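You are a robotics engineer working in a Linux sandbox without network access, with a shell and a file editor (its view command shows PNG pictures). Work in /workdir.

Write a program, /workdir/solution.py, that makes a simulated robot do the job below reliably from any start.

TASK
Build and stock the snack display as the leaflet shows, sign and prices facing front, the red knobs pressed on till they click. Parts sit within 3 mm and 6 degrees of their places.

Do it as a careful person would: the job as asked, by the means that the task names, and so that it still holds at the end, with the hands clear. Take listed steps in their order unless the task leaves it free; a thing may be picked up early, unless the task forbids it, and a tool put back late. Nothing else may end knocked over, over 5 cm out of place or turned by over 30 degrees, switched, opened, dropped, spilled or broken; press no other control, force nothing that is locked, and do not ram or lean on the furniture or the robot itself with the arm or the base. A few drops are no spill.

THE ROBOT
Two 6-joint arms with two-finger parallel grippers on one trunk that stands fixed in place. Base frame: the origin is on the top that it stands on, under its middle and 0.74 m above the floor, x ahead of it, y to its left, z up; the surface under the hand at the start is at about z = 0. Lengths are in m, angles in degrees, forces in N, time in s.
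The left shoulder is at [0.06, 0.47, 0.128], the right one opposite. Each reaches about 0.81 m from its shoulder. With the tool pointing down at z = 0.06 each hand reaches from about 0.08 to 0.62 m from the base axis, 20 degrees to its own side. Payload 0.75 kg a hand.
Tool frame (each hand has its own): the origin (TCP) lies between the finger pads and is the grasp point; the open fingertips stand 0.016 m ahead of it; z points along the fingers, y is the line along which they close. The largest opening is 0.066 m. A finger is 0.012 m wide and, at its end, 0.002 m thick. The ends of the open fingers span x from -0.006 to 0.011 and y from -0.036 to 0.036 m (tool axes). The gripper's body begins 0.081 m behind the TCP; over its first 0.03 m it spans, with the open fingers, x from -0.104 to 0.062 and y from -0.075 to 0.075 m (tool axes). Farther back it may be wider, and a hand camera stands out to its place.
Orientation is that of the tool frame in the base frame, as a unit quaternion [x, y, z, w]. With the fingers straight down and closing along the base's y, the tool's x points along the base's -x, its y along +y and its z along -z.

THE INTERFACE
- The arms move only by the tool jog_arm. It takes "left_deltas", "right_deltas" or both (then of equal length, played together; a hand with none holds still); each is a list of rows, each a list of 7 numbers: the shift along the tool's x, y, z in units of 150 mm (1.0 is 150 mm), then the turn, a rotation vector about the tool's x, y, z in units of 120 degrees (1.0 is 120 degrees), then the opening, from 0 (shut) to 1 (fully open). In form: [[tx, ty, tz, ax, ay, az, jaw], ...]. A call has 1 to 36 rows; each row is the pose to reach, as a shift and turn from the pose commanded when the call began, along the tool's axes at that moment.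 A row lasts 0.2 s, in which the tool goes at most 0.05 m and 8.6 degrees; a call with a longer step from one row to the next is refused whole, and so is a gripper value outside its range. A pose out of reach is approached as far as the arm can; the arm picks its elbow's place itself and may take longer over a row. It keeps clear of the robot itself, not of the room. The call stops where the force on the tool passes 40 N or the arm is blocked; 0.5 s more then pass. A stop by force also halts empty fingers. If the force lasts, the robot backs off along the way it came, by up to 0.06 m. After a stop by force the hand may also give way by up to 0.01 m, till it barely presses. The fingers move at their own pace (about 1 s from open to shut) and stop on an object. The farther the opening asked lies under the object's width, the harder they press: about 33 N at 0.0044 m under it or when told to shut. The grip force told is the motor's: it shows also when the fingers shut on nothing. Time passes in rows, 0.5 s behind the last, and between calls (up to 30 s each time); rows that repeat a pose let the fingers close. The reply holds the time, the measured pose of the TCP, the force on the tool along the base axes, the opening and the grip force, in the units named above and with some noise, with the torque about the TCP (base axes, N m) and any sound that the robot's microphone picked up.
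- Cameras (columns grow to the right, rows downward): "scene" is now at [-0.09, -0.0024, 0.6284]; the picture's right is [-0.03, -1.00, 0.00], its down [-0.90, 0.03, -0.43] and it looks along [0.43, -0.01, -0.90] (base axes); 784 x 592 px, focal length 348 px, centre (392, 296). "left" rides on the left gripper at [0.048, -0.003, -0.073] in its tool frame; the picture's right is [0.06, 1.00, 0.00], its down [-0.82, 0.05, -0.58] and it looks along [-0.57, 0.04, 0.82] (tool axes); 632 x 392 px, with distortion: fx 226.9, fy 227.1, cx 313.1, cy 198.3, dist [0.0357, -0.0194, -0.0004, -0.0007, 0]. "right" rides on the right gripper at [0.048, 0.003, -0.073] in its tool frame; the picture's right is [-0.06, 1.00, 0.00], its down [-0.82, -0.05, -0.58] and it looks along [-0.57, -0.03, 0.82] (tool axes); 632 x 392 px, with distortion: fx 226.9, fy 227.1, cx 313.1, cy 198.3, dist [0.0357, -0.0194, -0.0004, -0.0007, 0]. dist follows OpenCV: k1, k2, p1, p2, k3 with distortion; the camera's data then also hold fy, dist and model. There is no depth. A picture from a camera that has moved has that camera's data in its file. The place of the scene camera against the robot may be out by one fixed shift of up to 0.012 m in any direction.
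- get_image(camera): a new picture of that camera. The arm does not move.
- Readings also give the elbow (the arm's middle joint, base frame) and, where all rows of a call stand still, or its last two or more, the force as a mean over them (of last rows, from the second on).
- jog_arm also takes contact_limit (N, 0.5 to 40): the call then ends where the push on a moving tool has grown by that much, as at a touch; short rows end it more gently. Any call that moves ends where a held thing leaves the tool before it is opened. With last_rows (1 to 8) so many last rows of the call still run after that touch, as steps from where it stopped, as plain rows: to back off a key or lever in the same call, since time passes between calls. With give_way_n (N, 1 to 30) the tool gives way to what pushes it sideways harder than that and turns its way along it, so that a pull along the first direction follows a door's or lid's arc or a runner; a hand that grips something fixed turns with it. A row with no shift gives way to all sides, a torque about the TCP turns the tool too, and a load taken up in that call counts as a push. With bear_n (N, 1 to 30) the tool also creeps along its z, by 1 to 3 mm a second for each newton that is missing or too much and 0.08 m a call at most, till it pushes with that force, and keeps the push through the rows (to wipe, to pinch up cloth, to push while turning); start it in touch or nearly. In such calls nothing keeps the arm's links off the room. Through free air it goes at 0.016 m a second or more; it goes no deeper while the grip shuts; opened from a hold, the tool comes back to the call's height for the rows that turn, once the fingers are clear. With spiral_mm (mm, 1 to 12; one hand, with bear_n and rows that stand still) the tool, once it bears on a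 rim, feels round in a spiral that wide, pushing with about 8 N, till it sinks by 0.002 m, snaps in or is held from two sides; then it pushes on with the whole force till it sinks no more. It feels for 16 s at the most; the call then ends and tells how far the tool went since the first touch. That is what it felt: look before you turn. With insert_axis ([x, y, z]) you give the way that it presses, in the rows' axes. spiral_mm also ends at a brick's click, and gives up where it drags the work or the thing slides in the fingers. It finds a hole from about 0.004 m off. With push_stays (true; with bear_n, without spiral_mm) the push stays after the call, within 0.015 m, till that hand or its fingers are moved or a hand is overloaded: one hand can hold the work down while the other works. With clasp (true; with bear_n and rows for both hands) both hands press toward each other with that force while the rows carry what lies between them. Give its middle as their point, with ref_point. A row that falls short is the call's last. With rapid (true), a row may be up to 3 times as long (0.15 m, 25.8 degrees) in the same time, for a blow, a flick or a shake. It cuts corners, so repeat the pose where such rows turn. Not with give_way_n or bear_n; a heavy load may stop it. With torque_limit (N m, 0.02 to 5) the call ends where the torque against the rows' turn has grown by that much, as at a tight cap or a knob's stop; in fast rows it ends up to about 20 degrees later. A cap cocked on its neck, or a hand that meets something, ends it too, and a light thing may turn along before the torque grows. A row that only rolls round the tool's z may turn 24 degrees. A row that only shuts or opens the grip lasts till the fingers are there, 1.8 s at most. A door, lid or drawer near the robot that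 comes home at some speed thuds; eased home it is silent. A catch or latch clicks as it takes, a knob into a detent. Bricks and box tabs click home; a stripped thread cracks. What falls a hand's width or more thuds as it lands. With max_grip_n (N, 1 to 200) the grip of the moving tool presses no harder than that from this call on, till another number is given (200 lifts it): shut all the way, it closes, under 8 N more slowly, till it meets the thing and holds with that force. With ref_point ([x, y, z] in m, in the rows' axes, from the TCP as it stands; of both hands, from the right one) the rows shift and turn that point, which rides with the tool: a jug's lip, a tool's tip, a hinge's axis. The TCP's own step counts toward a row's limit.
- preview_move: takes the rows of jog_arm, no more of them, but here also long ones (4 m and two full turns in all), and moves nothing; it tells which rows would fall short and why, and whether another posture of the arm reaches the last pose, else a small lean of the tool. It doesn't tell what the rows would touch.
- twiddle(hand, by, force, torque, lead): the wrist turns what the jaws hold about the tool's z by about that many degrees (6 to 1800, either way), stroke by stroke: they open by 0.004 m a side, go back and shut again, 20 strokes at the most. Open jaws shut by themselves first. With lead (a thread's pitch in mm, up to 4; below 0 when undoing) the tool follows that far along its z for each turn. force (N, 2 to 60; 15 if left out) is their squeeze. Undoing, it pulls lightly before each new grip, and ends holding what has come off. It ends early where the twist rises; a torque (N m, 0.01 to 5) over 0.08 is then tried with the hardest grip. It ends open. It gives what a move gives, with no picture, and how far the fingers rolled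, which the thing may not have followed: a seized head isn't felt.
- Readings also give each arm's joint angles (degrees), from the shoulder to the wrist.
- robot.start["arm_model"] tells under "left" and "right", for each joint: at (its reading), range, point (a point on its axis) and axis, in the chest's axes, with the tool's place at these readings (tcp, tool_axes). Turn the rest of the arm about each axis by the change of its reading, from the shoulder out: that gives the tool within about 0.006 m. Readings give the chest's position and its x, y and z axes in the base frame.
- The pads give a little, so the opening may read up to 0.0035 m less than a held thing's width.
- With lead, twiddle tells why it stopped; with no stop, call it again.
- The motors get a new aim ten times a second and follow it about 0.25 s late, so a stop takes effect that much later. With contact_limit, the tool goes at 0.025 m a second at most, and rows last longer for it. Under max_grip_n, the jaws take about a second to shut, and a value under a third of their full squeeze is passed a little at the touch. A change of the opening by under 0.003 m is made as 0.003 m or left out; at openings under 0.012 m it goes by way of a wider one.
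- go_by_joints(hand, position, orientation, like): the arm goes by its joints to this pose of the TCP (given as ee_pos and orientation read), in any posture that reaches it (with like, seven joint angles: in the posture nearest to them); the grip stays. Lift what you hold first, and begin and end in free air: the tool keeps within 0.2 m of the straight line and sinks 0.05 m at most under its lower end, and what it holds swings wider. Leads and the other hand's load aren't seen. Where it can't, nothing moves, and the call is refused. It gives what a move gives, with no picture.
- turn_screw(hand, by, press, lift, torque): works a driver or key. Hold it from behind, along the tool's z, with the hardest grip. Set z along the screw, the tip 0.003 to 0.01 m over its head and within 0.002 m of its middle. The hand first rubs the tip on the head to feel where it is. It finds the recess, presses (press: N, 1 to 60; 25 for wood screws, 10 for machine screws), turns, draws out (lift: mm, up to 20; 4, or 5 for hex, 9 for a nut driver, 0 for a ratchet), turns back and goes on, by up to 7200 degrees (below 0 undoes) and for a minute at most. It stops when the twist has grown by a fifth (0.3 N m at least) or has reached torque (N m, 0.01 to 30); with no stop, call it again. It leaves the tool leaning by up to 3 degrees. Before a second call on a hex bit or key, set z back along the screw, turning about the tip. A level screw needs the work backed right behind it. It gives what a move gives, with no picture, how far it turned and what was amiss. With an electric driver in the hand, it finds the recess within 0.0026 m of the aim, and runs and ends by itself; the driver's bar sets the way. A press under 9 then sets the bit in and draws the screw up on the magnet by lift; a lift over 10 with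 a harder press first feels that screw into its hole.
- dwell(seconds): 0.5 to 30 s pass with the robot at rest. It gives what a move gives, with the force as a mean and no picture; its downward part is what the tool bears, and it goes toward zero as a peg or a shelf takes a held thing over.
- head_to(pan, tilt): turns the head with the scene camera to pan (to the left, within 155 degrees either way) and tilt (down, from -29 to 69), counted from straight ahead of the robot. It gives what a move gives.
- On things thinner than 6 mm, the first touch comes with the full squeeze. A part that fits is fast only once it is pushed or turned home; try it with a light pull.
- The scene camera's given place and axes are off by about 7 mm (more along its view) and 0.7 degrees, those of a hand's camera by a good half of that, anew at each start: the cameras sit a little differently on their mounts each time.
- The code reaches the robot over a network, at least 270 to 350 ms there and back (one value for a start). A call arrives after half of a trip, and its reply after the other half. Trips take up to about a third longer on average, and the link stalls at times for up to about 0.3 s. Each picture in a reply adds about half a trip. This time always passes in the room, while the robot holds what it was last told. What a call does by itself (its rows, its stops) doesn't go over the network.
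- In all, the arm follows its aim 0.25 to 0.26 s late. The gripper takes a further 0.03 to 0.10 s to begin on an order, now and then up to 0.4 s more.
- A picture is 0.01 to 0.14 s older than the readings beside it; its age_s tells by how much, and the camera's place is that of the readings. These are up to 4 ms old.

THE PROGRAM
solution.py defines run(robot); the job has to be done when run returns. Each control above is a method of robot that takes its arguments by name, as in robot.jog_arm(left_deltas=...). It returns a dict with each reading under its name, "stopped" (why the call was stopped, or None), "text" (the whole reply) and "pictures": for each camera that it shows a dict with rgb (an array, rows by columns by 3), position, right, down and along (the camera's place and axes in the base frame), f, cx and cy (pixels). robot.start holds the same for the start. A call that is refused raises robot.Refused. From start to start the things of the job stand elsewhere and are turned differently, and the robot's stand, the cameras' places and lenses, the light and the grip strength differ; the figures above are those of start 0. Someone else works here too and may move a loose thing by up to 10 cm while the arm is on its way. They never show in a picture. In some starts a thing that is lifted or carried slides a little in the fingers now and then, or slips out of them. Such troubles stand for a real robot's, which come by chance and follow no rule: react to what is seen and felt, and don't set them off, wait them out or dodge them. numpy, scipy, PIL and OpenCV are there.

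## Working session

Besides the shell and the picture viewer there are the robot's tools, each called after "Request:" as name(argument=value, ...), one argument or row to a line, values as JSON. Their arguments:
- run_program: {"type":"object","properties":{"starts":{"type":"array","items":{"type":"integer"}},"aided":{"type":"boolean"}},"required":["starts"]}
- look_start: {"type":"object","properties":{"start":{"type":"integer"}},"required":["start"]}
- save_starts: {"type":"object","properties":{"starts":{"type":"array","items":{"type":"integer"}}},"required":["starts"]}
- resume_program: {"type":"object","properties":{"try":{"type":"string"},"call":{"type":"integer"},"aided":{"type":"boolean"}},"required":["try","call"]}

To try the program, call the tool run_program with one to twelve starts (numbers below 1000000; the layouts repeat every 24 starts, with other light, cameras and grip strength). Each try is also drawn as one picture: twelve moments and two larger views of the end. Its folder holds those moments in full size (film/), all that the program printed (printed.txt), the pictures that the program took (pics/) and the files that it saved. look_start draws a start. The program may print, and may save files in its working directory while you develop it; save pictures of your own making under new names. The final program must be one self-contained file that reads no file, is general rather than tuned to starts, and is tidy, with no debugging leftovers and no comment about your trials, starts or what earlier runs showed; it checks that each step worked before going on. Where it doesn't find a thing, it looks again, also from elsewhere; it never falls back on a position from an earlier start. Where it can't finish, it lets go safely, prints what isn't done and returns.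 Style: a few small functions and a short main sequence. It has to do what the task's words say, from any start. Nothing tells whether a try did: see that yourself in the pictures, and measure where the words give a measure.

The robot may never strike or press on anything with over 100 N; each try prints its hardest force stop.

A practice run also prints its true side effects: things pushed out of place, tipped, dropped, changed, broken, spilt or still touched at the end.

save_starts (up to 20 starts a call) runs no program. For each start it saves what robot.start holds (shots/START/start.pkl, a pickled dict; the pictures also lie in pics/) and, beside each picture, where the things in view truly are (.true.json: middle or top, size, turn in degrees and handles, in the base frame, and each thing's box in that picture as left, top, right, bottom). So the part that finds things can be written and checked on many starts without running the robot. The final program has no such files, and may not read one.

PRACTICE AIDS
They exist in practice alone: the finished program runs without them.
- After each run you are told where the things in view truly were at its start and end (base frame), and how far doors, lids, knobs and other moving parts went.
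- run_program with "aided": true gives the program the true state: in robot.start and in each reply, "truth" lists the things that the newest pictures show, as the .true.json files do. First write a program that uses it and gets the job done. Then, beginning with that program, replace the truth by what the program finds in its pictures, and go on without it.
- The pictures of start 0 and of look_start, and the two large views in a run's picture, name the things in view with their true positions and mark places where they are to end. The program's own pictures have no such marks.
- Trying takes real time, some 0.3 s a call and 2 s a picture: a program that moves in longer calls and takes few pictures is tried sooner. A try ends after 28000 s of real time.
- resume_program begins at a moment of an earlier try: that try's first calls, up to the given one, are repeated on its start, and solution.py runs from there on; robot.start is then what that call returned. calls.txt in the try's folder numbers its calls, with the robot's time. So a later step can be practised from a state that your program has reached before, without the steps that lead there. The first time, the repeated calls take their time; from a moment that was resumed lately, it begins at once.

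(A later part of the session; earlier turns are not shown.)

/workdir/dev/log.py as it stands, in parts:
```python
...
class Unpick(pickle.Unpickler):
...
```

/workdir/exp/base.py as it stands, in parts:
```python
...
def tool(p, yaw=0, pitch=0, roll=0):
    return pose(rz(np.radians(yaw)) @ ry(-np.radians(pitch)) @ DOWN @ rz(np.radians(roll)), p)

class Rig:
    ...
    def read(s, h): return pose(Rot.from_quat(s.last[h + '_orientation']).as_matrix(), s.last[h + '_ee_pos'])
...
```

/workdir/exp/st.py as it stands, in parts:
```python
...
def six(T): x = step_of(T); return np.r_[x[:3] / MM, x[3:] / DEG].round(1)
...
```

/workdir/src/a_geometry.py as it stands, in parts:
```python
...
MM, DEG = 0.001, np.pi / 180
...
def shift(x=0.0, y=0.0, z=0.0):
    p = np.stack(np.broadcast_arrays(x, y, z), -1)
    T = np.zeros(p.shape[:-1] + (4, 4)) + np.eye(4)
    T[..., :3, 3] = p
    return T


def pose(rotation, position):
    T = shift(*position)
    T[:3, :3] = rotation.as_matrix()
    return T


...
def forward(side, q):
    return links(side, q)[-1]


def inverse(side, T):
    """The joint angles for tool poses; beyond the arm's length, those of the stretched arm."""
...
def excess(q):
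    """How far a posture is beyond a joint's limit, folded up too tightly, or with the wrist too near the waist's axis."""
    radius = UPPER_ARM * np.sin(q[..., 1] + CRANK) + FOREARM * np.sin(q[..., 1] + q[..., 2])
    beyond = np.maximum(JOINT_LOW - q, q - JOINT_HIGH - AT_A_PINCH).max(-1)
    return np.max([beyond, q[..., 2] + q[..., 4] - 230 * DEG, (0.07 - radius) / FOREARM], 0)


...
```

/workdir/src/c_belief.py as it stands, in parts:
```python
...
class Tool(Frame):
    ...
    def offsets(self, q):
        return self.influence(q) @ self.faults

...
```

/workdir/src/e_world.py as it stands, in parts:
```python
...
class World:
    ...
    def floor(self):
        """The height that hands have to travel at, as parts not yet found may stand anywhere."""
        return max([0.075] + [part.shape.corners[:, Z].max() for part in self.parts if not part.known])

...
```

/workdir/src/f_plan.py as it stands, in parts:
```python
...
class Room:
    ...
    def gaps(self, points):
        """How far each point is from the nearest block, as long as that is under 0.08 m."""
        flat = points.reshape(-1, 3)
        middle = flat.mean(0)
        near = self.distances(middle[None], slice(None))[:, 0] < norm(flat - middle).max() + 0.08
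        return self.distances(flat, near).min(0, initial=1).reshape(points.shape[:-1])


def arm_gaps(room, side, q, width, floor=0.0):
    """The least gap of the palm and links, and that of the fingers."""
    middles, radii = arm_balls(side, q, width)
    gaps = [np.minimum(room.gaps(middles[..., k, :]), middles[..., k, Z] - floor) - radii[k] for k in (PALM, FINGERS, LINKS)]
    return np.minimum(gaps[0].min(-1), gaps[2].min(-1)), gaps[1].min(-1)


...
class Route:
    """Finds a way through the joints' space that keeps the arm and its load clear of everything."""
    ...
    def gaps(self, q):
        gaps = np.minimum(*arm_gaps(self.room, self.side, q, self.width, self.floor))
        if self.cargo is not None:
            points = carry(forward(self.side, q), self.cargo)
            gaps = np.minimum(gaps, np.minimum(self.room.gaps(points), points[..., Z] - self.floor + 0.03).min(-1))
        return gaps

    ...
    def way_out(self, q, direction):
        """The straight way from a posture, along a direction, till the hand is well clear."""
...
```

```bash
cd /workdir; export OMP_NUM_THREADS=1; sed -n '/^ 590 /,$p' /tmp/mock1/log.txt | grep -E "pick|TROUBLE|in hand|came|set down" | head -24 | cut -c1-130;  cat > /tmp/t.py <<'E'
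exec(open('/workdir/exp/st.py').read())
n=max(m for m in (int(f[-8:-4]) for f in glob.glob('/tmp/mock1/w*.pkl')))
w=Unpick(gzip.open('/tmp/mock1/w%04d.pkl'%n,'rb')).load()[0]; h='left'; tool=w.tools[h]; print((tool.q/DEG).round(),six(tool.pose()),w.floor(),w.widths)
load=next((a for a in w.parts if a.parent is tool),None); print(load)
r=Route(w,h,w.widths[h],load); q=tool.q+tool.offsets(tool.q)
for d in (-forward(h,q)[:3,Z],np.eye(3)[2]):
    out=r.way_out(q,d); print(len(out),(out[-1]/DEG).round())
    path=inverse(h, shift(*np.outer(np.arange(0, 0.14, 0.01), d).T) @ forward(h, q)); print(d,(r.gaps(path)/MM).round(),(excess(path)/DEG).round(),*[(x/MM).round() for x in arm_gaps(r.room,h,path,.042)],sep='\n')
E
python /tmp/t.py
```

```text
 590 1063.9 pick green tag [ 120. -110.   16.] left w36@0,31 lean40 cost3.2
 599 1080.9    in hand [ 0.8  0.5  0.7  0.3  0.  -0.1]
 599 1080.9 TROUBLE in travel : the left arm finds no free way
 601 1083.9 TROUBLE in travel : the left arm finds no free way
 603 1086.9 TROUBLE in travel : the left arm finds no free way
 605 1089.9 TROUBLE in travel : the left arm finds no free way
 607 1092.9 TROUBLE in travel : the left arm finds no free way
 609 1095.9 TROUBLE in travel : the left arm finds no free way
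 611 1098.9 TROUBLE in travel : the left arm finds no free way
 613 1101.9 TROUBLE in travel : the left arm finds no free way
 615 1104.9 TROUBLE in travel : the left arm finds no free way
 617 1107.9 TROUBLE in travel : the left arm finds no free way
 619 1110.9 TROUBLE in travel : the left arm finds no free way
 621 1113.9 TROUBLE in travel : the left arm finds no free way
[ 74.  34.  86.  41.  34. 115.] [ 123.6 -103.7   64.8   80.1 -119.6   29.2] 0.075 {'left': 0.035, 'right': np.float64(0.028)}
green tag
5 [ 74.  24.  91.  40.  38. 115.]
[0.25 0.59 0.77]
[-22. -14.  -7.   1.   2.  -3.  -8. -13. -15. -16. -16. -12.  -7.  -2.   4.]
[ 2.  1.  1.  0. -0. -1. -1. -2. -2. -3. -4. -4. -5. -5. -6.]
[ 17.  16.  14.   8.   2.  -3.  -8. -13. -15. -16. -16. -12.  -7.  -2.   4.]
[49. 43. 38. 33. 28. 23. 19. 16. 14. 13. 13. 11. 10. 10. 10.]
6 [ 76.  26.  84.  35.  42. 123.]
[0. 0. 1.]
[-22. -12.  -2.   8.  18.  23.  23.  23.  23.  23.  23.  23.  25.  29.  34.]
[2. 2. 2. 2. 2. 2. 2. 2. 2. 2. 2. 2. 2. 2. 2.]
[17. 18. 21. 22. 23. 23. 23. 23. 23. 23. 23. 23. 25. 29. 34.]
[49. 49. 49. 48. 47. 47. 47. 47. 47. 44. 43. 43. 43. 43. 44.]
```

```bash
cd /workdir && ls && wc -l src/*.py && cat src/f_plan.py
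```

```text
build.sh
dev
exp
leaf.py
pics
runs
shots
solution.py
src
src_019
src_020
start0
v
   142 src/a_geometry.py
   122 src/b_parts.py
   165 src/c_belief.py
   234 src/d_vision.py
   341 src/e_world.py
   393 src/f_plan.py
   181 src/g_arm.py
   453 src/h_job.py
  2031 total


# ---------------------------------------------------------------- planning: grips, places to regrip, and ways between them

LIFT, PICK_PLAY, PUT_PLAY, REGRIP = 35 * MM, 7 * MM, 2.5 * MM, 2.5
ALIKE = {kind: spin(Z, np.arange(0, 360, 360 if kind in PRINTS else 180 if shape.turns else 7.5) * DEG) for kind, shape in SHAPES.items()}


class Grip:
    """A pose of the tool on a part, with the fingers' opening there, and how far back they are clear of the part."""

    def __init__(self, kind, pose, width, cost):
        self.pose, self.width, self.cost = pose, width, cost
        points = carry(inv(pose), SHAPES[kind].points)
        between = abs(points[:, X] - 2 * MM) < 10 * MM - 0.3 * points[:, Z].clip(-0.06, 0)
        self.back = np.clip(26 * MM - points[between, Z].min(), 25 * MM, 60 * MM)
        self.sound = np.all(Room([(inv(pose), b) for b in SHAPES[kind].blocks]).gaps(PALM_BALLS[:, :3]) > PALM_BALLS[:, 3] + 4 * MM)


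def hold(width, spots, ahead, headings, leans, cost=0.0, best=0, blind=99):
    """Grips that pinch the spots (x, z) with the fingers' point ahead of the TCP.

    With a lean above 0 the camera is on top, and from the lean called blind on it cannot see the part's foot.
    """
    return [(shift(x * MM, 0, z * MM) @ spin(Z, heading * DEG) @ spin(Y, np.pi + lean * DEG) @ shift(-2 * MM, 0, -ahead * MM),
             width * MM, cost + ((lean - best) / 50) ** 2 + 2 * (lean >= blind)) for x, z in spots for heading in headings for lean in leans]


def both(x, z):
    return [(-x, z), (x, z)]


LEANS, SLIGHT = range(-60, 61, 10), range(-30, 31, 10)
HOLDS = {
    'mast': hold(18, [(0, 75), (0, 100), (0, 130)], 0, [0], range(40, 91, 10), best=60)
            + hold(18, [(0, 130)], 0, [0], range(-70, -39, 10), 2, best=-50) + hold(12, [(0, 195)], 0, [0], LEANS, 8),
    'header': hold(6, [(0, 40)], 0, [0, 180], LEANS) + hold(6, both(35, 40), 0, [0, 180], LEANS, 0.3) + hold(6, both(65, 40), 0, [0, 180], LEANS, 1),
    'knob': hold(27, [(0, 18.5)], 3, [0], LEANS, best=-10, blind=10),
    'riser': hold(28, [(0, 30)], 3, [0], LEANS),
    'shelf': hold(40, [(0, 16)], 5, [0], LEANS) + hold(40, both(33, 16), 5, [0], LEANS, 0.3) + hold(40, both(66, 16), 5, [0], LEANS, 3)
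             + hold(13, both(33, 20), 8, [90], SLIGHT, 1) + hold(27.5, both(106.25, 20), 8, [90], SLIGHT, 4),
    'bag': hold(52, [(0, 45), (0, 56)], 5, [90], LEANS, blind=20) + hold(52, [(0, 68)], 8, [90], LEANS, 0.5, blind=20)
           + hold(26, [(0, 33)], 5, [0], LEANS, 0.7, blind=10) + hold(3.3, [(0, 76.5)], 11, [0], range(-50, 51, 10), 6, blind=10),
    'tag': hold(36, [(0, 25)], 8, [90, 270], LEANS) + hold(36, [(0, 27)], 11, [90, 270], range(-15, 16, 5), 1) + hold(14, [(0, 25)], 8, [0, 180], LEANS, 0.3),
}

# Shallow grips, for parts that lie on their sides.
HOLDS['mast'] += hold(18, [(0, 100), (0, 130)], 10, [0], (-70, -60, 50, 60, 70, 80, 90), 4, best=60)
HOLDS['knob'] += hold(27, [(0, 18.5)], 8, [0], (-60, -40, -20, 20, 40, 50), 3)
HOLDS['tag'] += hold(36, [(0, 22)], 13, [90, 270], (-60, -50, 40, 50), 3)


def opening_for(width, play):
    return min(width + 2 * play, OPENING)


class Room:
    """The blocks that a moving arm has to keep clear of."""

    def __init__(self, placed):
        blocks = np.array([b for _, b in placed])
        self.frames = inv(np.array([T for T, _ in placed]) @ shift(*blocks[:, :3].T)).astype(np.float32)
        self.halves, self.radii = blocks[:, None, 3:6].astype(np.float32), blocks[:, 6:].astype(np.float32)

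    @classmethod
    def of(cls, world, but=()):
        placed = [(np.eye(4), b) for b in BODY_BLOCKS] + [(part.pose(), b) for part in world.known(but) for b in part.shape.blocks]
        return cls(placed + [leaflet_block(world)] if world.leaflet else placed)

    def distances(self, points, chosen):
        beyond = abs(carry(self.frames[chosen], points.astype(np.float32))) - self.halves[chosen]
        x, y, z = beyond[..., X] + self.radii[chosen], beyond[..., Y] + self.radii[chosen], beyond[..., Z]
        flat = np.hypot(x.clip(0), y.clip(0)) + np.minimum(np.maximum(x, y), 0) - self.radii[chosen]
        return np.hypot(flat.clip(0), z.clip(0)) + np.minimum(np.maximum(flat, z), 0)

    def gaps(self, points):
        """How far each point is from the nearest block, as long as that is under 0.08 m."""
        flat = points.reshape(-1, 3)
        middle = flat.mean(0)
        near = self.distances(middle[None], slice(None))[:, 0] < norm(flat - middle).max() + 0.08
        return self.distances(flat, near).min(0, initial=1).reshape(points.shape[:-1])


def arm_gaps(room, side, q, width, floor=0.0):
    """The least gap of the palm and links, and that of the fingers."""
    middles, radii = arm_balls(side, q, width)
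    gaps = [np.minimum(room.gaps(middles[..., k, :]), middles[..., k, Z] - floor) - radii[k] for k in (PALM, FINGERS, LINKS)]
    return np.minimum(gaps[0].min(-1), gaps[2].min(-1)), gaps[1].min(-1)


def widest_play(world, side, part, grip):
    """How far the fingers can open where they stand, and still back out freely."""
    room, q = Room.of(world, [part]), inverse(side, world.tools[side].pose() @ shift(z=-np.linspace(0, grip.back, 4)))
    plays = [play for play in np.arange(3, 9) * MM if arm_gaps(room, side, q, opening_for(grip.width, play))[1].min() > 1.5 * MM]
    return max(plays, default=PUT_PLAY)


def strain(q):
    """Grows towards the ends of the joints' ranges, and has no end beyond them."""
    near = np.exp(-np.minimum(q - JOINT_LOW, JOINT_HIGH - q).clip(-AT_A_PINCH) / (np.array([3, 5, 10, 10, 8, 10]) * DEG)).sum(-1)
    return np.where(within_limits(q), near, np.inf)


BODY, SHYNESS = Room([(np.eye(4), b) for b in BODY_BLOCKS]), 13 * MM
GRIPS = {kind: [grip for grip in (Grip(kind, *entry) for entry in entries) if grip.sound] for kind, entries in HOLDS.items()}


class Use:
    """How a hand takes or leaves a part at a place: with which grip, from which side of the part, and at what cost."""

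    def __init__(self, side, grip, turn=None, cost=np.inf):
        self.side, self.grip, self.turn, self.cost = side, grip, turn, cost


def readings(world, side, T):
    tool = world.tools[side]
    return inverse(side, T) - tool.offsets(tool.q)


def rate(world, room, part, place, side, grip, rise=LIFT, play=PICK_PLAY):
    """The best way to use a grip at a place: free and easy on the joints, also on the ways back and up."""
    T = place @ ALIKE[part.kind] @ grip.pose
    stations = np.stack([T, T @ shift(z=-grip.back / 2), T @ shift(z=-grip.back), shift(z=rise / 2) @ T, shift(z=rise) @ T], 1)
    q = readings(world, side, stations)
    costs = strain(q).max(1) + np.where(np.ptp(q, axis=1).max(1) < 60 * DEG, 0, np.inf)
    chosen = np.argsort(costs)[:np.isfinite(costs).sum()][:24]
    if not len(chosen):
        return Use(side, grip)
    palm, tips = (gaps.min(1) for gaps in arm_gaps(room, side, inverse(side, stations[chosen]), opening_for(grip.width, play)))
    own = np.minimum(*arm_gaps(BODY, side, q[chosen, :4:3], opening_for(grip.width, play), -1)).min(1) - SHYNESS
    crowding = np.exp(-abs(palm) / (10 * MM)) + np.exp(-abs(tips) / (2 * MM)) + np.exp(-own.clip(-8 * MM) / (5 * MM))
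    costs = np.where((palm > 3 * MM) & (tips > 0), costs[chosen] + 3 * crowding, np.inf)
    return Use(side, grip, ALIKE[part.kind][chosen[costs.argmin()]], costs.min())


def guess(world, room, part, places, side, grip):
    """Roughly what rate would find at each of many places; a few balls stand for the arm."""
    q = readings(world, side, places[:, None] @ ALIKE[part.kind][::1 + len(ALIKE[part.kind]) // 8] @ grip.pose)
    costs = strain(q) + 0.3 * RANDOM.random(q.shape[:-1])
    q, costs = q[np.arange(len(q)), costs.argmin(1)], costs.min(1)
    if (reached := np.isfinite(costs)).any():
        middles, radii = arm_balls(side, q[reached], grip.width)
        gaps = np.minimum(room.gaps(middles[:, COARSE]), middles[:, COARSE, Z]) - radii[COARSE]
        costs[reached] += 3 * np.exp(-gaps.min(1).clip(-25 * MM) / (10 * MM))
    return costs


# The half sizes of what enters (mm), how far the part is tipped about y and x as it does, and how far it keeps off the wall (mm; below 0 over a pin).
ROUND = [(1, 0), (0.7, 0.7), (0, 1)]
TIPS = {'mast': (12, 12, 12 * np.array(ROUND), 1.5), 'header': (6, 6, [(0, 17)], -1.4), 'knob': (6, 6, 16 * np.array(ROUND), -1.5),
        'riser': (3, 3, 10 * np.array(ROUND), -0.5), 'shelf': (3, 3, [(0, 9)], -0.5), 'bag': (26, 13, [(5, 11)], 1.8), 'tag': (18, 7, [(7, 15)], 1.5)}
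HEIGHTS = np.array([9, 4.5, 2, -1, -3.5, -6, -9])


def entry(kind, x, y):
    """A way into a seat, as poses over its mouth: the lowest point dips in beside the wall, leans on it, and the part rights itself."""
    half_x, half_y, _, margin = TIPS[kind]
    boxy = kind in ('bag', 'tag')
    tip = np.interp(HEIGHTS, [-9, 4.5, 9], [0, 1.5, 1.7]) * DEG
    aside = margin * np.interp(HEIGHTS, [-9, -4, 0, 4.5, 9], [0, 0.8, -1, -2.5, -2.5])[:, None] * (np.sign if boxy else unit)(np.array([x, y]))
    drop = tip * norm(np.array([half_x * x, half_y * y])) * (1.4 if boxy else 1)
    return shift(*aside.T * MM, (HEIGHTS + drop + (kind == 'knob') * (HEIGHTS > -5) * 2) * MM) @ motion(np.outer(tip, [0, 0, 0, -y, x, 0]))


def best_entries(world, side, part, width, place):
    """Entries that are easy on the joints, turn none of them back, and keep clear; place gives the hand's poses for them."""
    room, rated = Room.of(world, [part]), []
    top = part.shape.outline[part.shape.outline[:, Z] > 20 * MM]
    tips = sorted({(s * x, t * y) for x, y in TIPS[part.kind][2] for s in (-1, 1) for t in (-1, 1)})
    for (x, y), scale in itertools.product(tips, (1, 0.6, 0.2)):
        way = entry(part.kind, x * scale, y * scale)
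        poses = place(way)
        q = readings(world, side, poses)
        if within_limits(q).all():
            palm, pads = arm_gaps(room, side, inverse(side, poses), width)
            near = min(pads.min(), room.gaps(carry(poses[:3] @ part.local, top)).min() if part.kind != 'header' else 1)
            steps = np.diff(q[:5], axis=0)
            wavering = Arm.SLACK / DEG @ np.exp(-(steps * np.sign(steps.sum(0))).min(0).clip(0) / (0.2 * DEG))
            rated.append((strain(q).max() + 3 * np.exp(-palm.min() / (10 * MM)) + 3 * np.exp(-near / (2 * MM)) + wavering - 3 * scale, way))
    if not rated:
        raise Trouble(f'the {side} arm cannot tip the {part} into its place')
    rated.sort(key=lambda option: option[0])
    return [way for cost, way in rated[:4] if cost < rated[0][0] + 1.5]


class Move:
    """One hand takes the part, and leaves it at its seat or at a spot on the table."""

    def __init__(self, cost, take, leave, spot=None):
        self.cost, self.side, self.grip, self.pick_turn, self.put_turn, self.spot = cost, take.side, take.grip, take.turn, leave.turn, spot


def cheapest(options):
    return min(options, key=lambda option: option.cost)


def wear(part, side, grip):
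    """The cost of a grip for being like those that have failed on the part."""
    return sum(count * np.exp(-norm(step_of(inv(failed.pose) @ grip.pose)) / 0.3) for (hand, failed), count in part.tried.items() if hand == side)


def ways_to_take(world, room, part):
    takes = [rate(world, room, part, part.pose(), side, grip) for side in SIDES for grip in GRIPS[part.kind]]
    for take in takes:
        take.cost += 0.3 * take.grip.cost + wear(part, take.side, take.grip)
    return takes


def plan_move(world, part, goal, rise, later=None):
    """The next move that gets a part to its goal, by way of a free spot on the table if no one grip suits both ends.

    With later, the room as it will be at the part's turn, the move ends at a spot where the part can wait for that.
    """
    room = Room.of(world, [part])
    takes = ways_to_take(world, room, part)
    leaves = [rate(world, later or room, part, goal, take.side, take.grip, rise, PUT_PLAY) for take in takes]
    for leave in leaves:
        leave.cost = 2 * leave.cost + 0.7 * leave.grip.cost + wear(part, leave.side, leave.grip)
    if np.isinf(cheapest(leaves).cost):
        raise Trouble(f'no hand can bring the {part} to its place')
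    if np.isinf(cheapest(takes).cost):
        raise Trouble(f'no hand can take the {part}')
    best = cheapest(Move(np.inf if later else take.cost + leave.cost, take, leave) for take, leave in zip(takes, leaves))
    for _ in range(4):
        if best.cost > cheapest(takes).cost + cheapest(leaves).cost + REGRIP + 1.5:
            best = cheapest([best] + regrips(world, (room, later or room), part, takes, leaves))
        if best.cost < FAR_FETCHED:
            break
    if np.isinf(best.cost):
        raise Trouble(f'there is no room to grip the {part} anew')
    return best


FAR_FETCHED = 50


def regrips(world, rooms, part, takes, leaves):
    """Moves to free spots, each with the cost of going on from there; a spot that leads no further is a last resort."""
    spots, ends = free_spots(world, rooms, part), []
    for room, uses in zip(rooms, (takes, leaves)):
        uses = sorted((use for use in uses if np.isfinite(use.cost)), key=lambda use: use.cost)[:60]
        ends.append((uses, np.array([use.cost + guess(world, room, part, spots, use.side, use.grip) for use in uses])))
    detour = FAR_FETCHED + 20 * norm(spots[:, :3, 3] - world.plinth.middle())
    hopes = ends[0][1].min(0) + np.minimum(ends[1][1].min(0), detour) + RANDOM.exponential(0.5, len(spots))
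    moves = []
    for k in np.argsort(hopes)[:min(14, np.isfinite(hopes).sum())]:
        best = []
        for room, (uses, costs) in zip(rooms, ends):
            rated = [(uses[i], rate(world, room, part, spots[k], uses[i].side, uses[i].grip)) for i in np.argsort(costs[:, k] + RANDOM.random(len(uses)))[:7]]
            best.append(min(((far.cost + here.cost, far, here) for far, here in rated), key=lambda entry: entry[0]))
        moves.append(Move(best[0][0] + REGRIP + min(best[1][0], detour[k]), *best[0][1:], spots[k]))
    return moves


def plan_rest(world, part, takes, shun=None):
    """A move that leaves a part upright on the table, well away from the point to shun."""
    room, moves = Room.of(world, [part]), []
    spots = free_spots(world, [room], part)
    if shun is not None:
        spots = spots[norm(spots[:, :3, 3] - shun) > 0.2]
    for take in takes:
        costs = guess(world, room, part, spots, take.side, take.grip) + RANDOM.random(len(spots))
        for spot in spots[np.argsort(costs)[:25]]:
            leave = rate(world, room, part, spot, take.side, take.grip)
            moves.append(Move(take.cost + leave.cost, take, leave, spot))
    if not any(np.isfinite(move.cost) for move in moves):
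        raise Trouble(f'there is no room to put the {part} down')
    return cheapest(moves)


def make_room(world, part):
    """Returns a loose neighbour that makes a part hard to take, with a move that gets it out of the way."""
    def effort(*gone):
        return cheapest(ways_to_take(world, Room.of(world, [part, *gone]), part)).cost

    def distance(other):
        return norm(carry(other.pose(), other.shape.outline) - part.middle()).min()

    near = sorted((other for other in world.loose() if other not in (part, world.plinth) and distance(other) < 0.18), key=distance)
    if (now := effort()) > 6 and effort(*near) < now - 2:
        for other in sorted(near, key=effort):
            takes = sorted(ways_to_take(world, Room.of(world, [other]), other), key=lambda take: take.cost)
            with contextlib.suppress(Trouble):
                return other, plan_rest(world, other, takes[:5], part.middle())
    return None


def free_spots(world, rooms, part, count=400):
    """Upright poses of the part on the table with free room around it, drawn mostly from where both arms reach."""
    grid = free_table(world, 0.01)
    grid = grid[(grid[:, X] > 0.05) & (grid[:, X] < 0.6) & (abs(grid[:, Y]) < 0.44)]
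    grid = grid[np.argsort(abs(grid[:, Y]) - RANDOM.gumbel(0, 0.1, len(grid)))[:4 * count]]
    spots = shift(*grid.T) @ spin(Z, RANDOM.uniform(0, 2 * np.pi, len(grid)))
    foot = part.shape.outline[part.shape.outline[:, Z] < 8 * MM][::2]
    return spots[np.min([room.gaps(carry(spots, foot)) for room in rooms], (0, 2)) > 15 * MM][:count]


def viewpoints(world, side, target, count, toward=None):
    """Easy, free poses of the hand, well apart, from which its camera sees a point ahead of the fingers."""
    turns = spin(Z, RANDOM.uniform(0, 2 * np.pi, 600)) @ spin(Y, np.pi + RANDOM.uniform(-50, 40, 600) * DEG)
    T = shift(*target) @ turns @ shift(x=-0.005, z=-RANDOM.uniform(0.045, 0.175, 600) - world.floor())
    q = inverse(side, T)
    T, q = T[strain(q) < 0.7], q[strain(q) < 0.7]
    clear = np.minimum(*arm_gaps(Room.of(world), side, q, OPENING, world.floor())) > 45 * MM if len(q) else []
    T, q, chosen = T[clear], q[clear], []
    costs = strain(q) + 0.2 * norm(q - world.tools[side].q) + 3 * norm(T[:, :3, 3] - target) + 2 * (1 + T[:, Z, Z])
    if toward is not None:
        costs += 4 * np.maximum(0, 0.65 - abs(unit((T @ world.cameras[side].local)[:, :3, 3] - target) @ toward))
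    for _ in range(min(count, len(q))):
        chosen.append(costs.argmin())
        costs = costs + 3 * np.exp(-norm(q - q[chosen[-1]]) / (45 * DEG))
    return T[chosen]


class Route:
    """Finds a way through the joints' space that keeps the arm and its load clear of everything."""

    MARGIN = 25 * MM

    def __init__(self, world, side, width, load=None, barred=()):
        self.side, self.width, self.floor, self.room = side, width, world.floor(), Room.of(world, [load])
        self.barred = np.reshape(barred, (-1, 6))
        self.cargo = carry(load.local, load.shape.outline) if load else None

    def gaps(self, q):
        gaps = np.minimum(*arm_gaps(self.room, self.side, q, self.width, self.floor))
        if self.cargo is not None:
            points = carry(forward(self.side, q), self.cargo)
            gaps = np.minimum(gaps, np.minimum(self.room.gaps(points), points[..., Z] - self.floor + 0.03).min(-1))
        return gaps

    def free(self, a, b):
        q = np.linspace(a, b, 2 + int(abs((b - a) * [1, 1, 0.9, 0.5, 0.5, 0.3]).sum() / (2.2 * DEG)))
        if np.any(norm(q[:, None] - self.barred) < self.berths):
            return False
        for some in (q[len(q) // 2:][:1], *np.array_split(q, 1 + len(q) // 12)):
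            tips = forward(self.side, some)[:, :3, 3]
            needed = np.min([gap + 0.25 * norm(tips - end) - 0.002 for end, gap in self.ends], 0).clip(None, self.MARGIN)
            if np.any(self.gaps(some) < needed):
                return False
        return True

    def way_out(self, q, direction):
        """The straight way from a posture, along a direction, till the hand is well clear."""
        path = inverse(self.side, shift(*np.outer(np.arange(0, 0.14, 0.01), direction).T) @ forward(self.side, q))
        easy = excess(path[1:]) < max(0, excess(q) + 0.5 * DEG)
        path = path[:np.argmin(np.r_[True, easy & (abs(np.diff(path, axis=0)).max(1) < 12 * DEG), False])]
        gaps = self.gaps(path).clip(None, 0.8 * self.MARGIN)
        gaps = gaps[:np.argmax(np.r_[gaps < min(gaps[0], 4 * MM) - 2 * MM, True])]
        return list(path[:1 + np.argmax(gaps > gaps.max() - 2 * MM)])

    def detour(self, trees):
        """A random posture near those that the trees have reached, or between them; mostly higher and drawn in."""
        start, goal = (tree[int(len(tree) * RANDOM.random() ** 2)][-1] for tree in trees)
        while True:
            share = RANDOM.choice([0, 1, RANDOM.random()])
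            q = start + share * (goal - start)
            if RANDOM.random() < 0.5:
                q = inverse(self.side, shift(*RANDOM.normal([0, 0.02 * SIDES[self.side], 0.07], 0.05)) @ forward(self.side, q))
            else:
                q = q + RANDOM.normal([0, -14, 0, 0, 0, 0], [10, 12, 15, 15, 15, 15]) * DEG
            if within_limits(q := np.minimum(q, JOINT_HIGH - 0.5 * DEG)):
                return q

    def shorten(self, path):
        for k in range(len(path) - 2, 0, -1):
            if self.free(path[k - 1], path[k + 1]):
                del path[k]
        return path

    def between(self, start, goal):
        """Grows a tree from each end till they meet, and returns the waypoints after start."""
        self.ends = [(forward(self.side, q)[:3, 3], self.gaps(q[None])[0]) for q in (start, goal)]
        self.berths = (0.8 * np.minimum(norm(self.barred - start), norm(self.barred - goal))).clip(None, 20 * DEG)
        if self.free(start, goal):
            return [goal]
        trees, found = ([[start]], [[goal]]), []
        for attempt in range(1200):
            q = self.detour(trees)
            joined = []
            for tree in trees:
                nearest = sorted(tree, key=lambda branch: length(branch + [q]) + norm(branch[-1] - q))[:3]
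                joined.append(next((branch for branch in nearest if self.free(branch[-1], q)), None))
                tree += [joined[-1] + [q]] if joined[-1] else []
            if all(joined):
                found.append(joined[0] + [q] + joined[1][::-1])
            if len(found) > 2 or (found and attempt > 40):
                return self.shorten(min(found, key=length))[1:]
        raise Trouble(f'the {self.side} arm finds no free way')


def length(path):
    return norm(np.diff(path, axis=0)).sum()
```

```bash
cd /workdir && cat src/g_arm.py
```

```text
# ---------------------------------------------------------------- moving an arm

GENTLE = 6


class Arm:
    """Drives one arm by its joint readings. Each joint trails its aim by some slack, so the aims lead by as much."""

    SLACK = np.array([0.15, 0.9, 0.5, 0.3, 0.33, 0.15]) * DEG

    def __init__(self, robot, world, side):
        self.robot, self.world, self.side, self.tool = robot, world, side, world.tools[side]
        self.aim, self.jaw, self.reply = self.tool.q.copy(), 1.0, robot.start
        self.load, self.grip, self.least, self.clicked, self.barred = None, None, 0.0, False, []

    def jog(self, aims, **options):
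        """Plays the aims as rows; returns why the arm stopped short, if it did."""
        while len(aims):
            steps = step_of(inv(forward(self.side, self.aim)) @ forward(self.side, aims[:36]))
            count = np.argmax(np.r_[norm(steps[:, 3:]) > 160 * DEG, True])
            rows = np.c_[steps[:, :3] / 0.15, steps[:, 3:] / (120 * DEG), np.full(len(steps), self.jaw)][:count]
            self.reply = reply = self.robot.jog_arm(**{f'{self.side}_deltas': rows.tolist()}, **options)
            self.tool.move_to(joints_in(reply, self.side))
            self.world.widths[self.side] = reply[f'{self.side}_width']
            self.clicked |= 'snap' in str(reply.get('heard'))
            reason = reply['stopped'] or next((key for key in reply if 'out of reach' in key), None)
            self.aim, aims = self.tool.q.copy() if reason else aims[count - 1], aims[count:]
            self.feel_load()
            if reason:
                return reason
        return None

    def rows_through(self, aims, pace):
        """Spreads the way through the aims over rows that are short enough."""
        rows = []
        for a, b in zip([self.aim] + aims, aims):
            shares = np.linspace(0, 1, 40)
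            T = forward(self.side, a + np.outer(shares, b - a))
            steps = step_of(inv(T[:-1]) @ T[1:])
            walked = np.r_[0, np.cumsum(np.maximum(norm(steps[:, :3]) / 0.046, norm(steps[:, 3:]) / (8 * DEG)) + 1e-9)] / pace
            rows += list(a + np.outer(np.interp(np.linspace(0, walked[-1], 2 + int(walked[-1]))[1:], walked, shares), b - a))
        return np.array(rows)

    def follow(self, path, pace=1.0, ease=True, free=True, **options):
        """Takes the joints through the readings in path, and leaves them at ease or ready to go on the same way."""
        path = np.vstack([self.tool.q, *path])
        if np.any(path[1:, 2] < CRANK + 3 * DEG):
            raise Trouble(f'the {self.side} arm cannot reach that far')
        ways = (np.diff(path, axis=0) / (0.08 * DEG)).clip(-1, 1)
        aims = path + np.vstack([ways[:1], ways]) * self.SLACK
        aims[:, 0] = aims[:, 0].clip(None, JOINT_HIGH[0] + 1.1 * DEG)
        aims = list(aims)
        reason = self.jog(self.rows_through(aims + [aims[-1], path[-1]] * ease, pace), **options)
        if free and not reason:
            self.aim = self.aim + 0.85 * abs(ways[-1]) * (self.tool.q - path[-1])
        return reason

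    def must_follow(self, path, pace=1.0, ease=True):
        reason = self.follow(path, pace, ease)
        if reason:
            self.barred.append(self.tool.q)
            raise Trouble(f'the {self.side} arm was {reason}')

    def line(self, T, step=12 * MM, start=None):
        """The readings along the straight line to a true pose of the tool."""
        here = self.tool.pose() if start is None else start
        way = step_of(inv(here) @ T)
        count = 1 + int(max(norm(way[:3]) / step, norm(way[3:]) / (4 * DEG)))
        return [self.tool.reading_for(here @ motion(way * k / count)) for k in range(1, count + 1)]

    def approach(self, T, way, within, ease=True):
        """Comes in to a pose along a way, and does so anew while it misses sideways; every move scatters a little."""
        for tries in range(4):
            start = shift(*-way * (1 if tries == 0 else 8 * MM / norm(way))) @ T
            self.must_follow(self.line(start) + self.line(T, start=start), ease=ease)
            miss = self.tool.pose()[:3, 3] - T[:3, 3]
            if norm(np.cross(miss, unit(way))) < within * (1 + 0.2 * tries) and abs(miss @ unit(way)) < 2 * MM:
                return

    def step(self, T, free):
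        """One short move that leaves the joints ready to go on the same way."""
        return self.follow([self.tool.reading_for(T)], 0.5, ease=False, free=free)

    def press(self, force, rows=6):
        """Bears straight down for a moment."""
        axis = -forward(self.side, self.aim)[:3, :3].T @ forward(self.side, self.tool.q)[:3, :3] @ self.tool.pose()[Z, :3]
        start, aim = self.tool.q, self.aim
        self.jog(np.array([aim] * rows), bear_n=force, insert_axis=axis.tolist())
        self.aim = aim + self.tool.q - start

    def travel(self, T):
        """Backs out of where it is, and goes round everything till it stands clear on the way in to a pose."""
        route, goal = Route(self.world, self.side, self.world.widths[self.side], self.load, self.barred), self.tool.reading_for(T)
        if excess(goal) > 4 * DEG:
            raise Trouble(f'the {self.side} arm cannot reach that far')
        offsets = [self.tool.offsets(q) for q in (self.tool.q, goal)]
        out, back = (route.way_out(q + offset, np.eye(3)[Z] if self.load else -forward(self.side, q + offset)[:3, Z])
                     for q, offset in zip((self.tool.q, goal), offsets))
        self.must_follow([q - self.tool.offsets(q) for q in out[1:] + route.between(out[-1], back[-1])])

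    def park(self):
        T = shift(0.25, 0.45 * SIDES[self.side], 0.28) @ spin(Y, np.pi)
        if abs(inverse(self.side, T) - self.tool.q).max() > 10 * DEG:
            self.travel(T)

    def rise(self):
        """Lifts the hand over the tallest part, before anything is known of the table."""
        q = self.tool.q.copy()
        while forward(self.side, q)[Z, 3] < 0.28:
            q[1] -= DEG
        self.must_follow([q])

    def fingers(self, width, **options):
        """Moves the fingers alone, and returns their opening."""
        self.jaw = width / OPENING
        self.jog(np.array([self.aim] * 2), **options)
        return self.world.widths[self.side]

    def take(self, part, move):
        """Shuts the fingers on a part, which rides on the hand from now on; the pads centre and square it."""
        self.grip = grip = move.grip
        width = self.fingers(0, max_grip_n=GENTLE if part.kind == 'bag' else 200)
        if not max(0.85 * grip.width - 2.5 * MM, 0.3 * MM) < width < grip.width + 3 * MM:
            part.doubted = True
            raise Trouble(f'the fingers shut on {width / MM:.0f} mm, which is not the {part}')
        if part.kind == 'bag':
            share = round(width / grip.width, 2)
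            part.shape = bag(share, 1.02) if grip.width > 40 * MM else bag(1.0, np.clip(share, 0.88, 0.94))
        part.turn(move.pick_turn)
        part.attach(self.tool)
        part.loosen(np.diag(np.square([0.5 * MM, 4 * MM, 0.5 * MM, 3 * DEG, 1 * DEG, 4 * DEG])), self.tool.pose())
        A = adjoint(grip.pose)
        part.pin(self.tool, inv(grip.pose), A @ np.diag(np.square([9 * MM, 0.5 * MM, 9 * MM, 0.7 * DEG, 9 * DEG, 0.7 * DEG])) @ A.T)
        self.load, self.least, self.clicked = part, 0.5 * width, False

    def present_use(self):
        """The grip as the load lies in the fingers now."""
        return Use(self.side, Grip(self.load.kind, inv(self.load.local), self.grip.width, 0), np.eye(4), 0)

    def feel_load(self):
        if self.load and self.world.widths[self.side] < self.least:
            part = self.unload()
            part.known, part.doubted = False, True
            raise Trouble(f'the {part} has slipped out of the fingers')

    def unload(self):
        part, self.load = self.load, None
        if part:
            part.shape = SHAPES[part.kind]
            part.attach(None)
        return part

    def release(self, play):
        self.unload()
        self.fingers(opening_for(self.grip.width, play), max_grip_n=200)
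        self.aim = self.aim.clip(self.tool.q - 1.2 * self.SLACK, self.tool.q + 1.2 * self.SLACK)

    def settle(self):
        """After a mishap: makes sure of the load, or else opens the fingers."""
        if self.jaw == 0:
            with contextlib.suppress(Trouble):
                self.jog(np.array([self.aim] * 8))
            if not self.load:
                self.release(PICK_PLAY)

    def let_down(self):
        """The last resort: lowers the load till it stands on something, lets go, and draws back."""
        if self.load:
            drop = carry(self.load.pose(), self.load.shape.corners)[:, Z].min()
            self.follow(self.line(shift(z=-drop) @ self.tool.pose()), 0.5, ease=False, free=False, contact_limit=15)
            self.release(PICK_PLAY)
            self.back_off()

    def back_off(self):
        self.must_follow(self.line(self.tool.pose() @ shift(z=-self.grip.back)))


def joints_in(reply, side):
    return inverse(side, pose(Rotation.from_quat(reply[f'{side}_orientation']), reply[f'{side}_ee_pos']))
```

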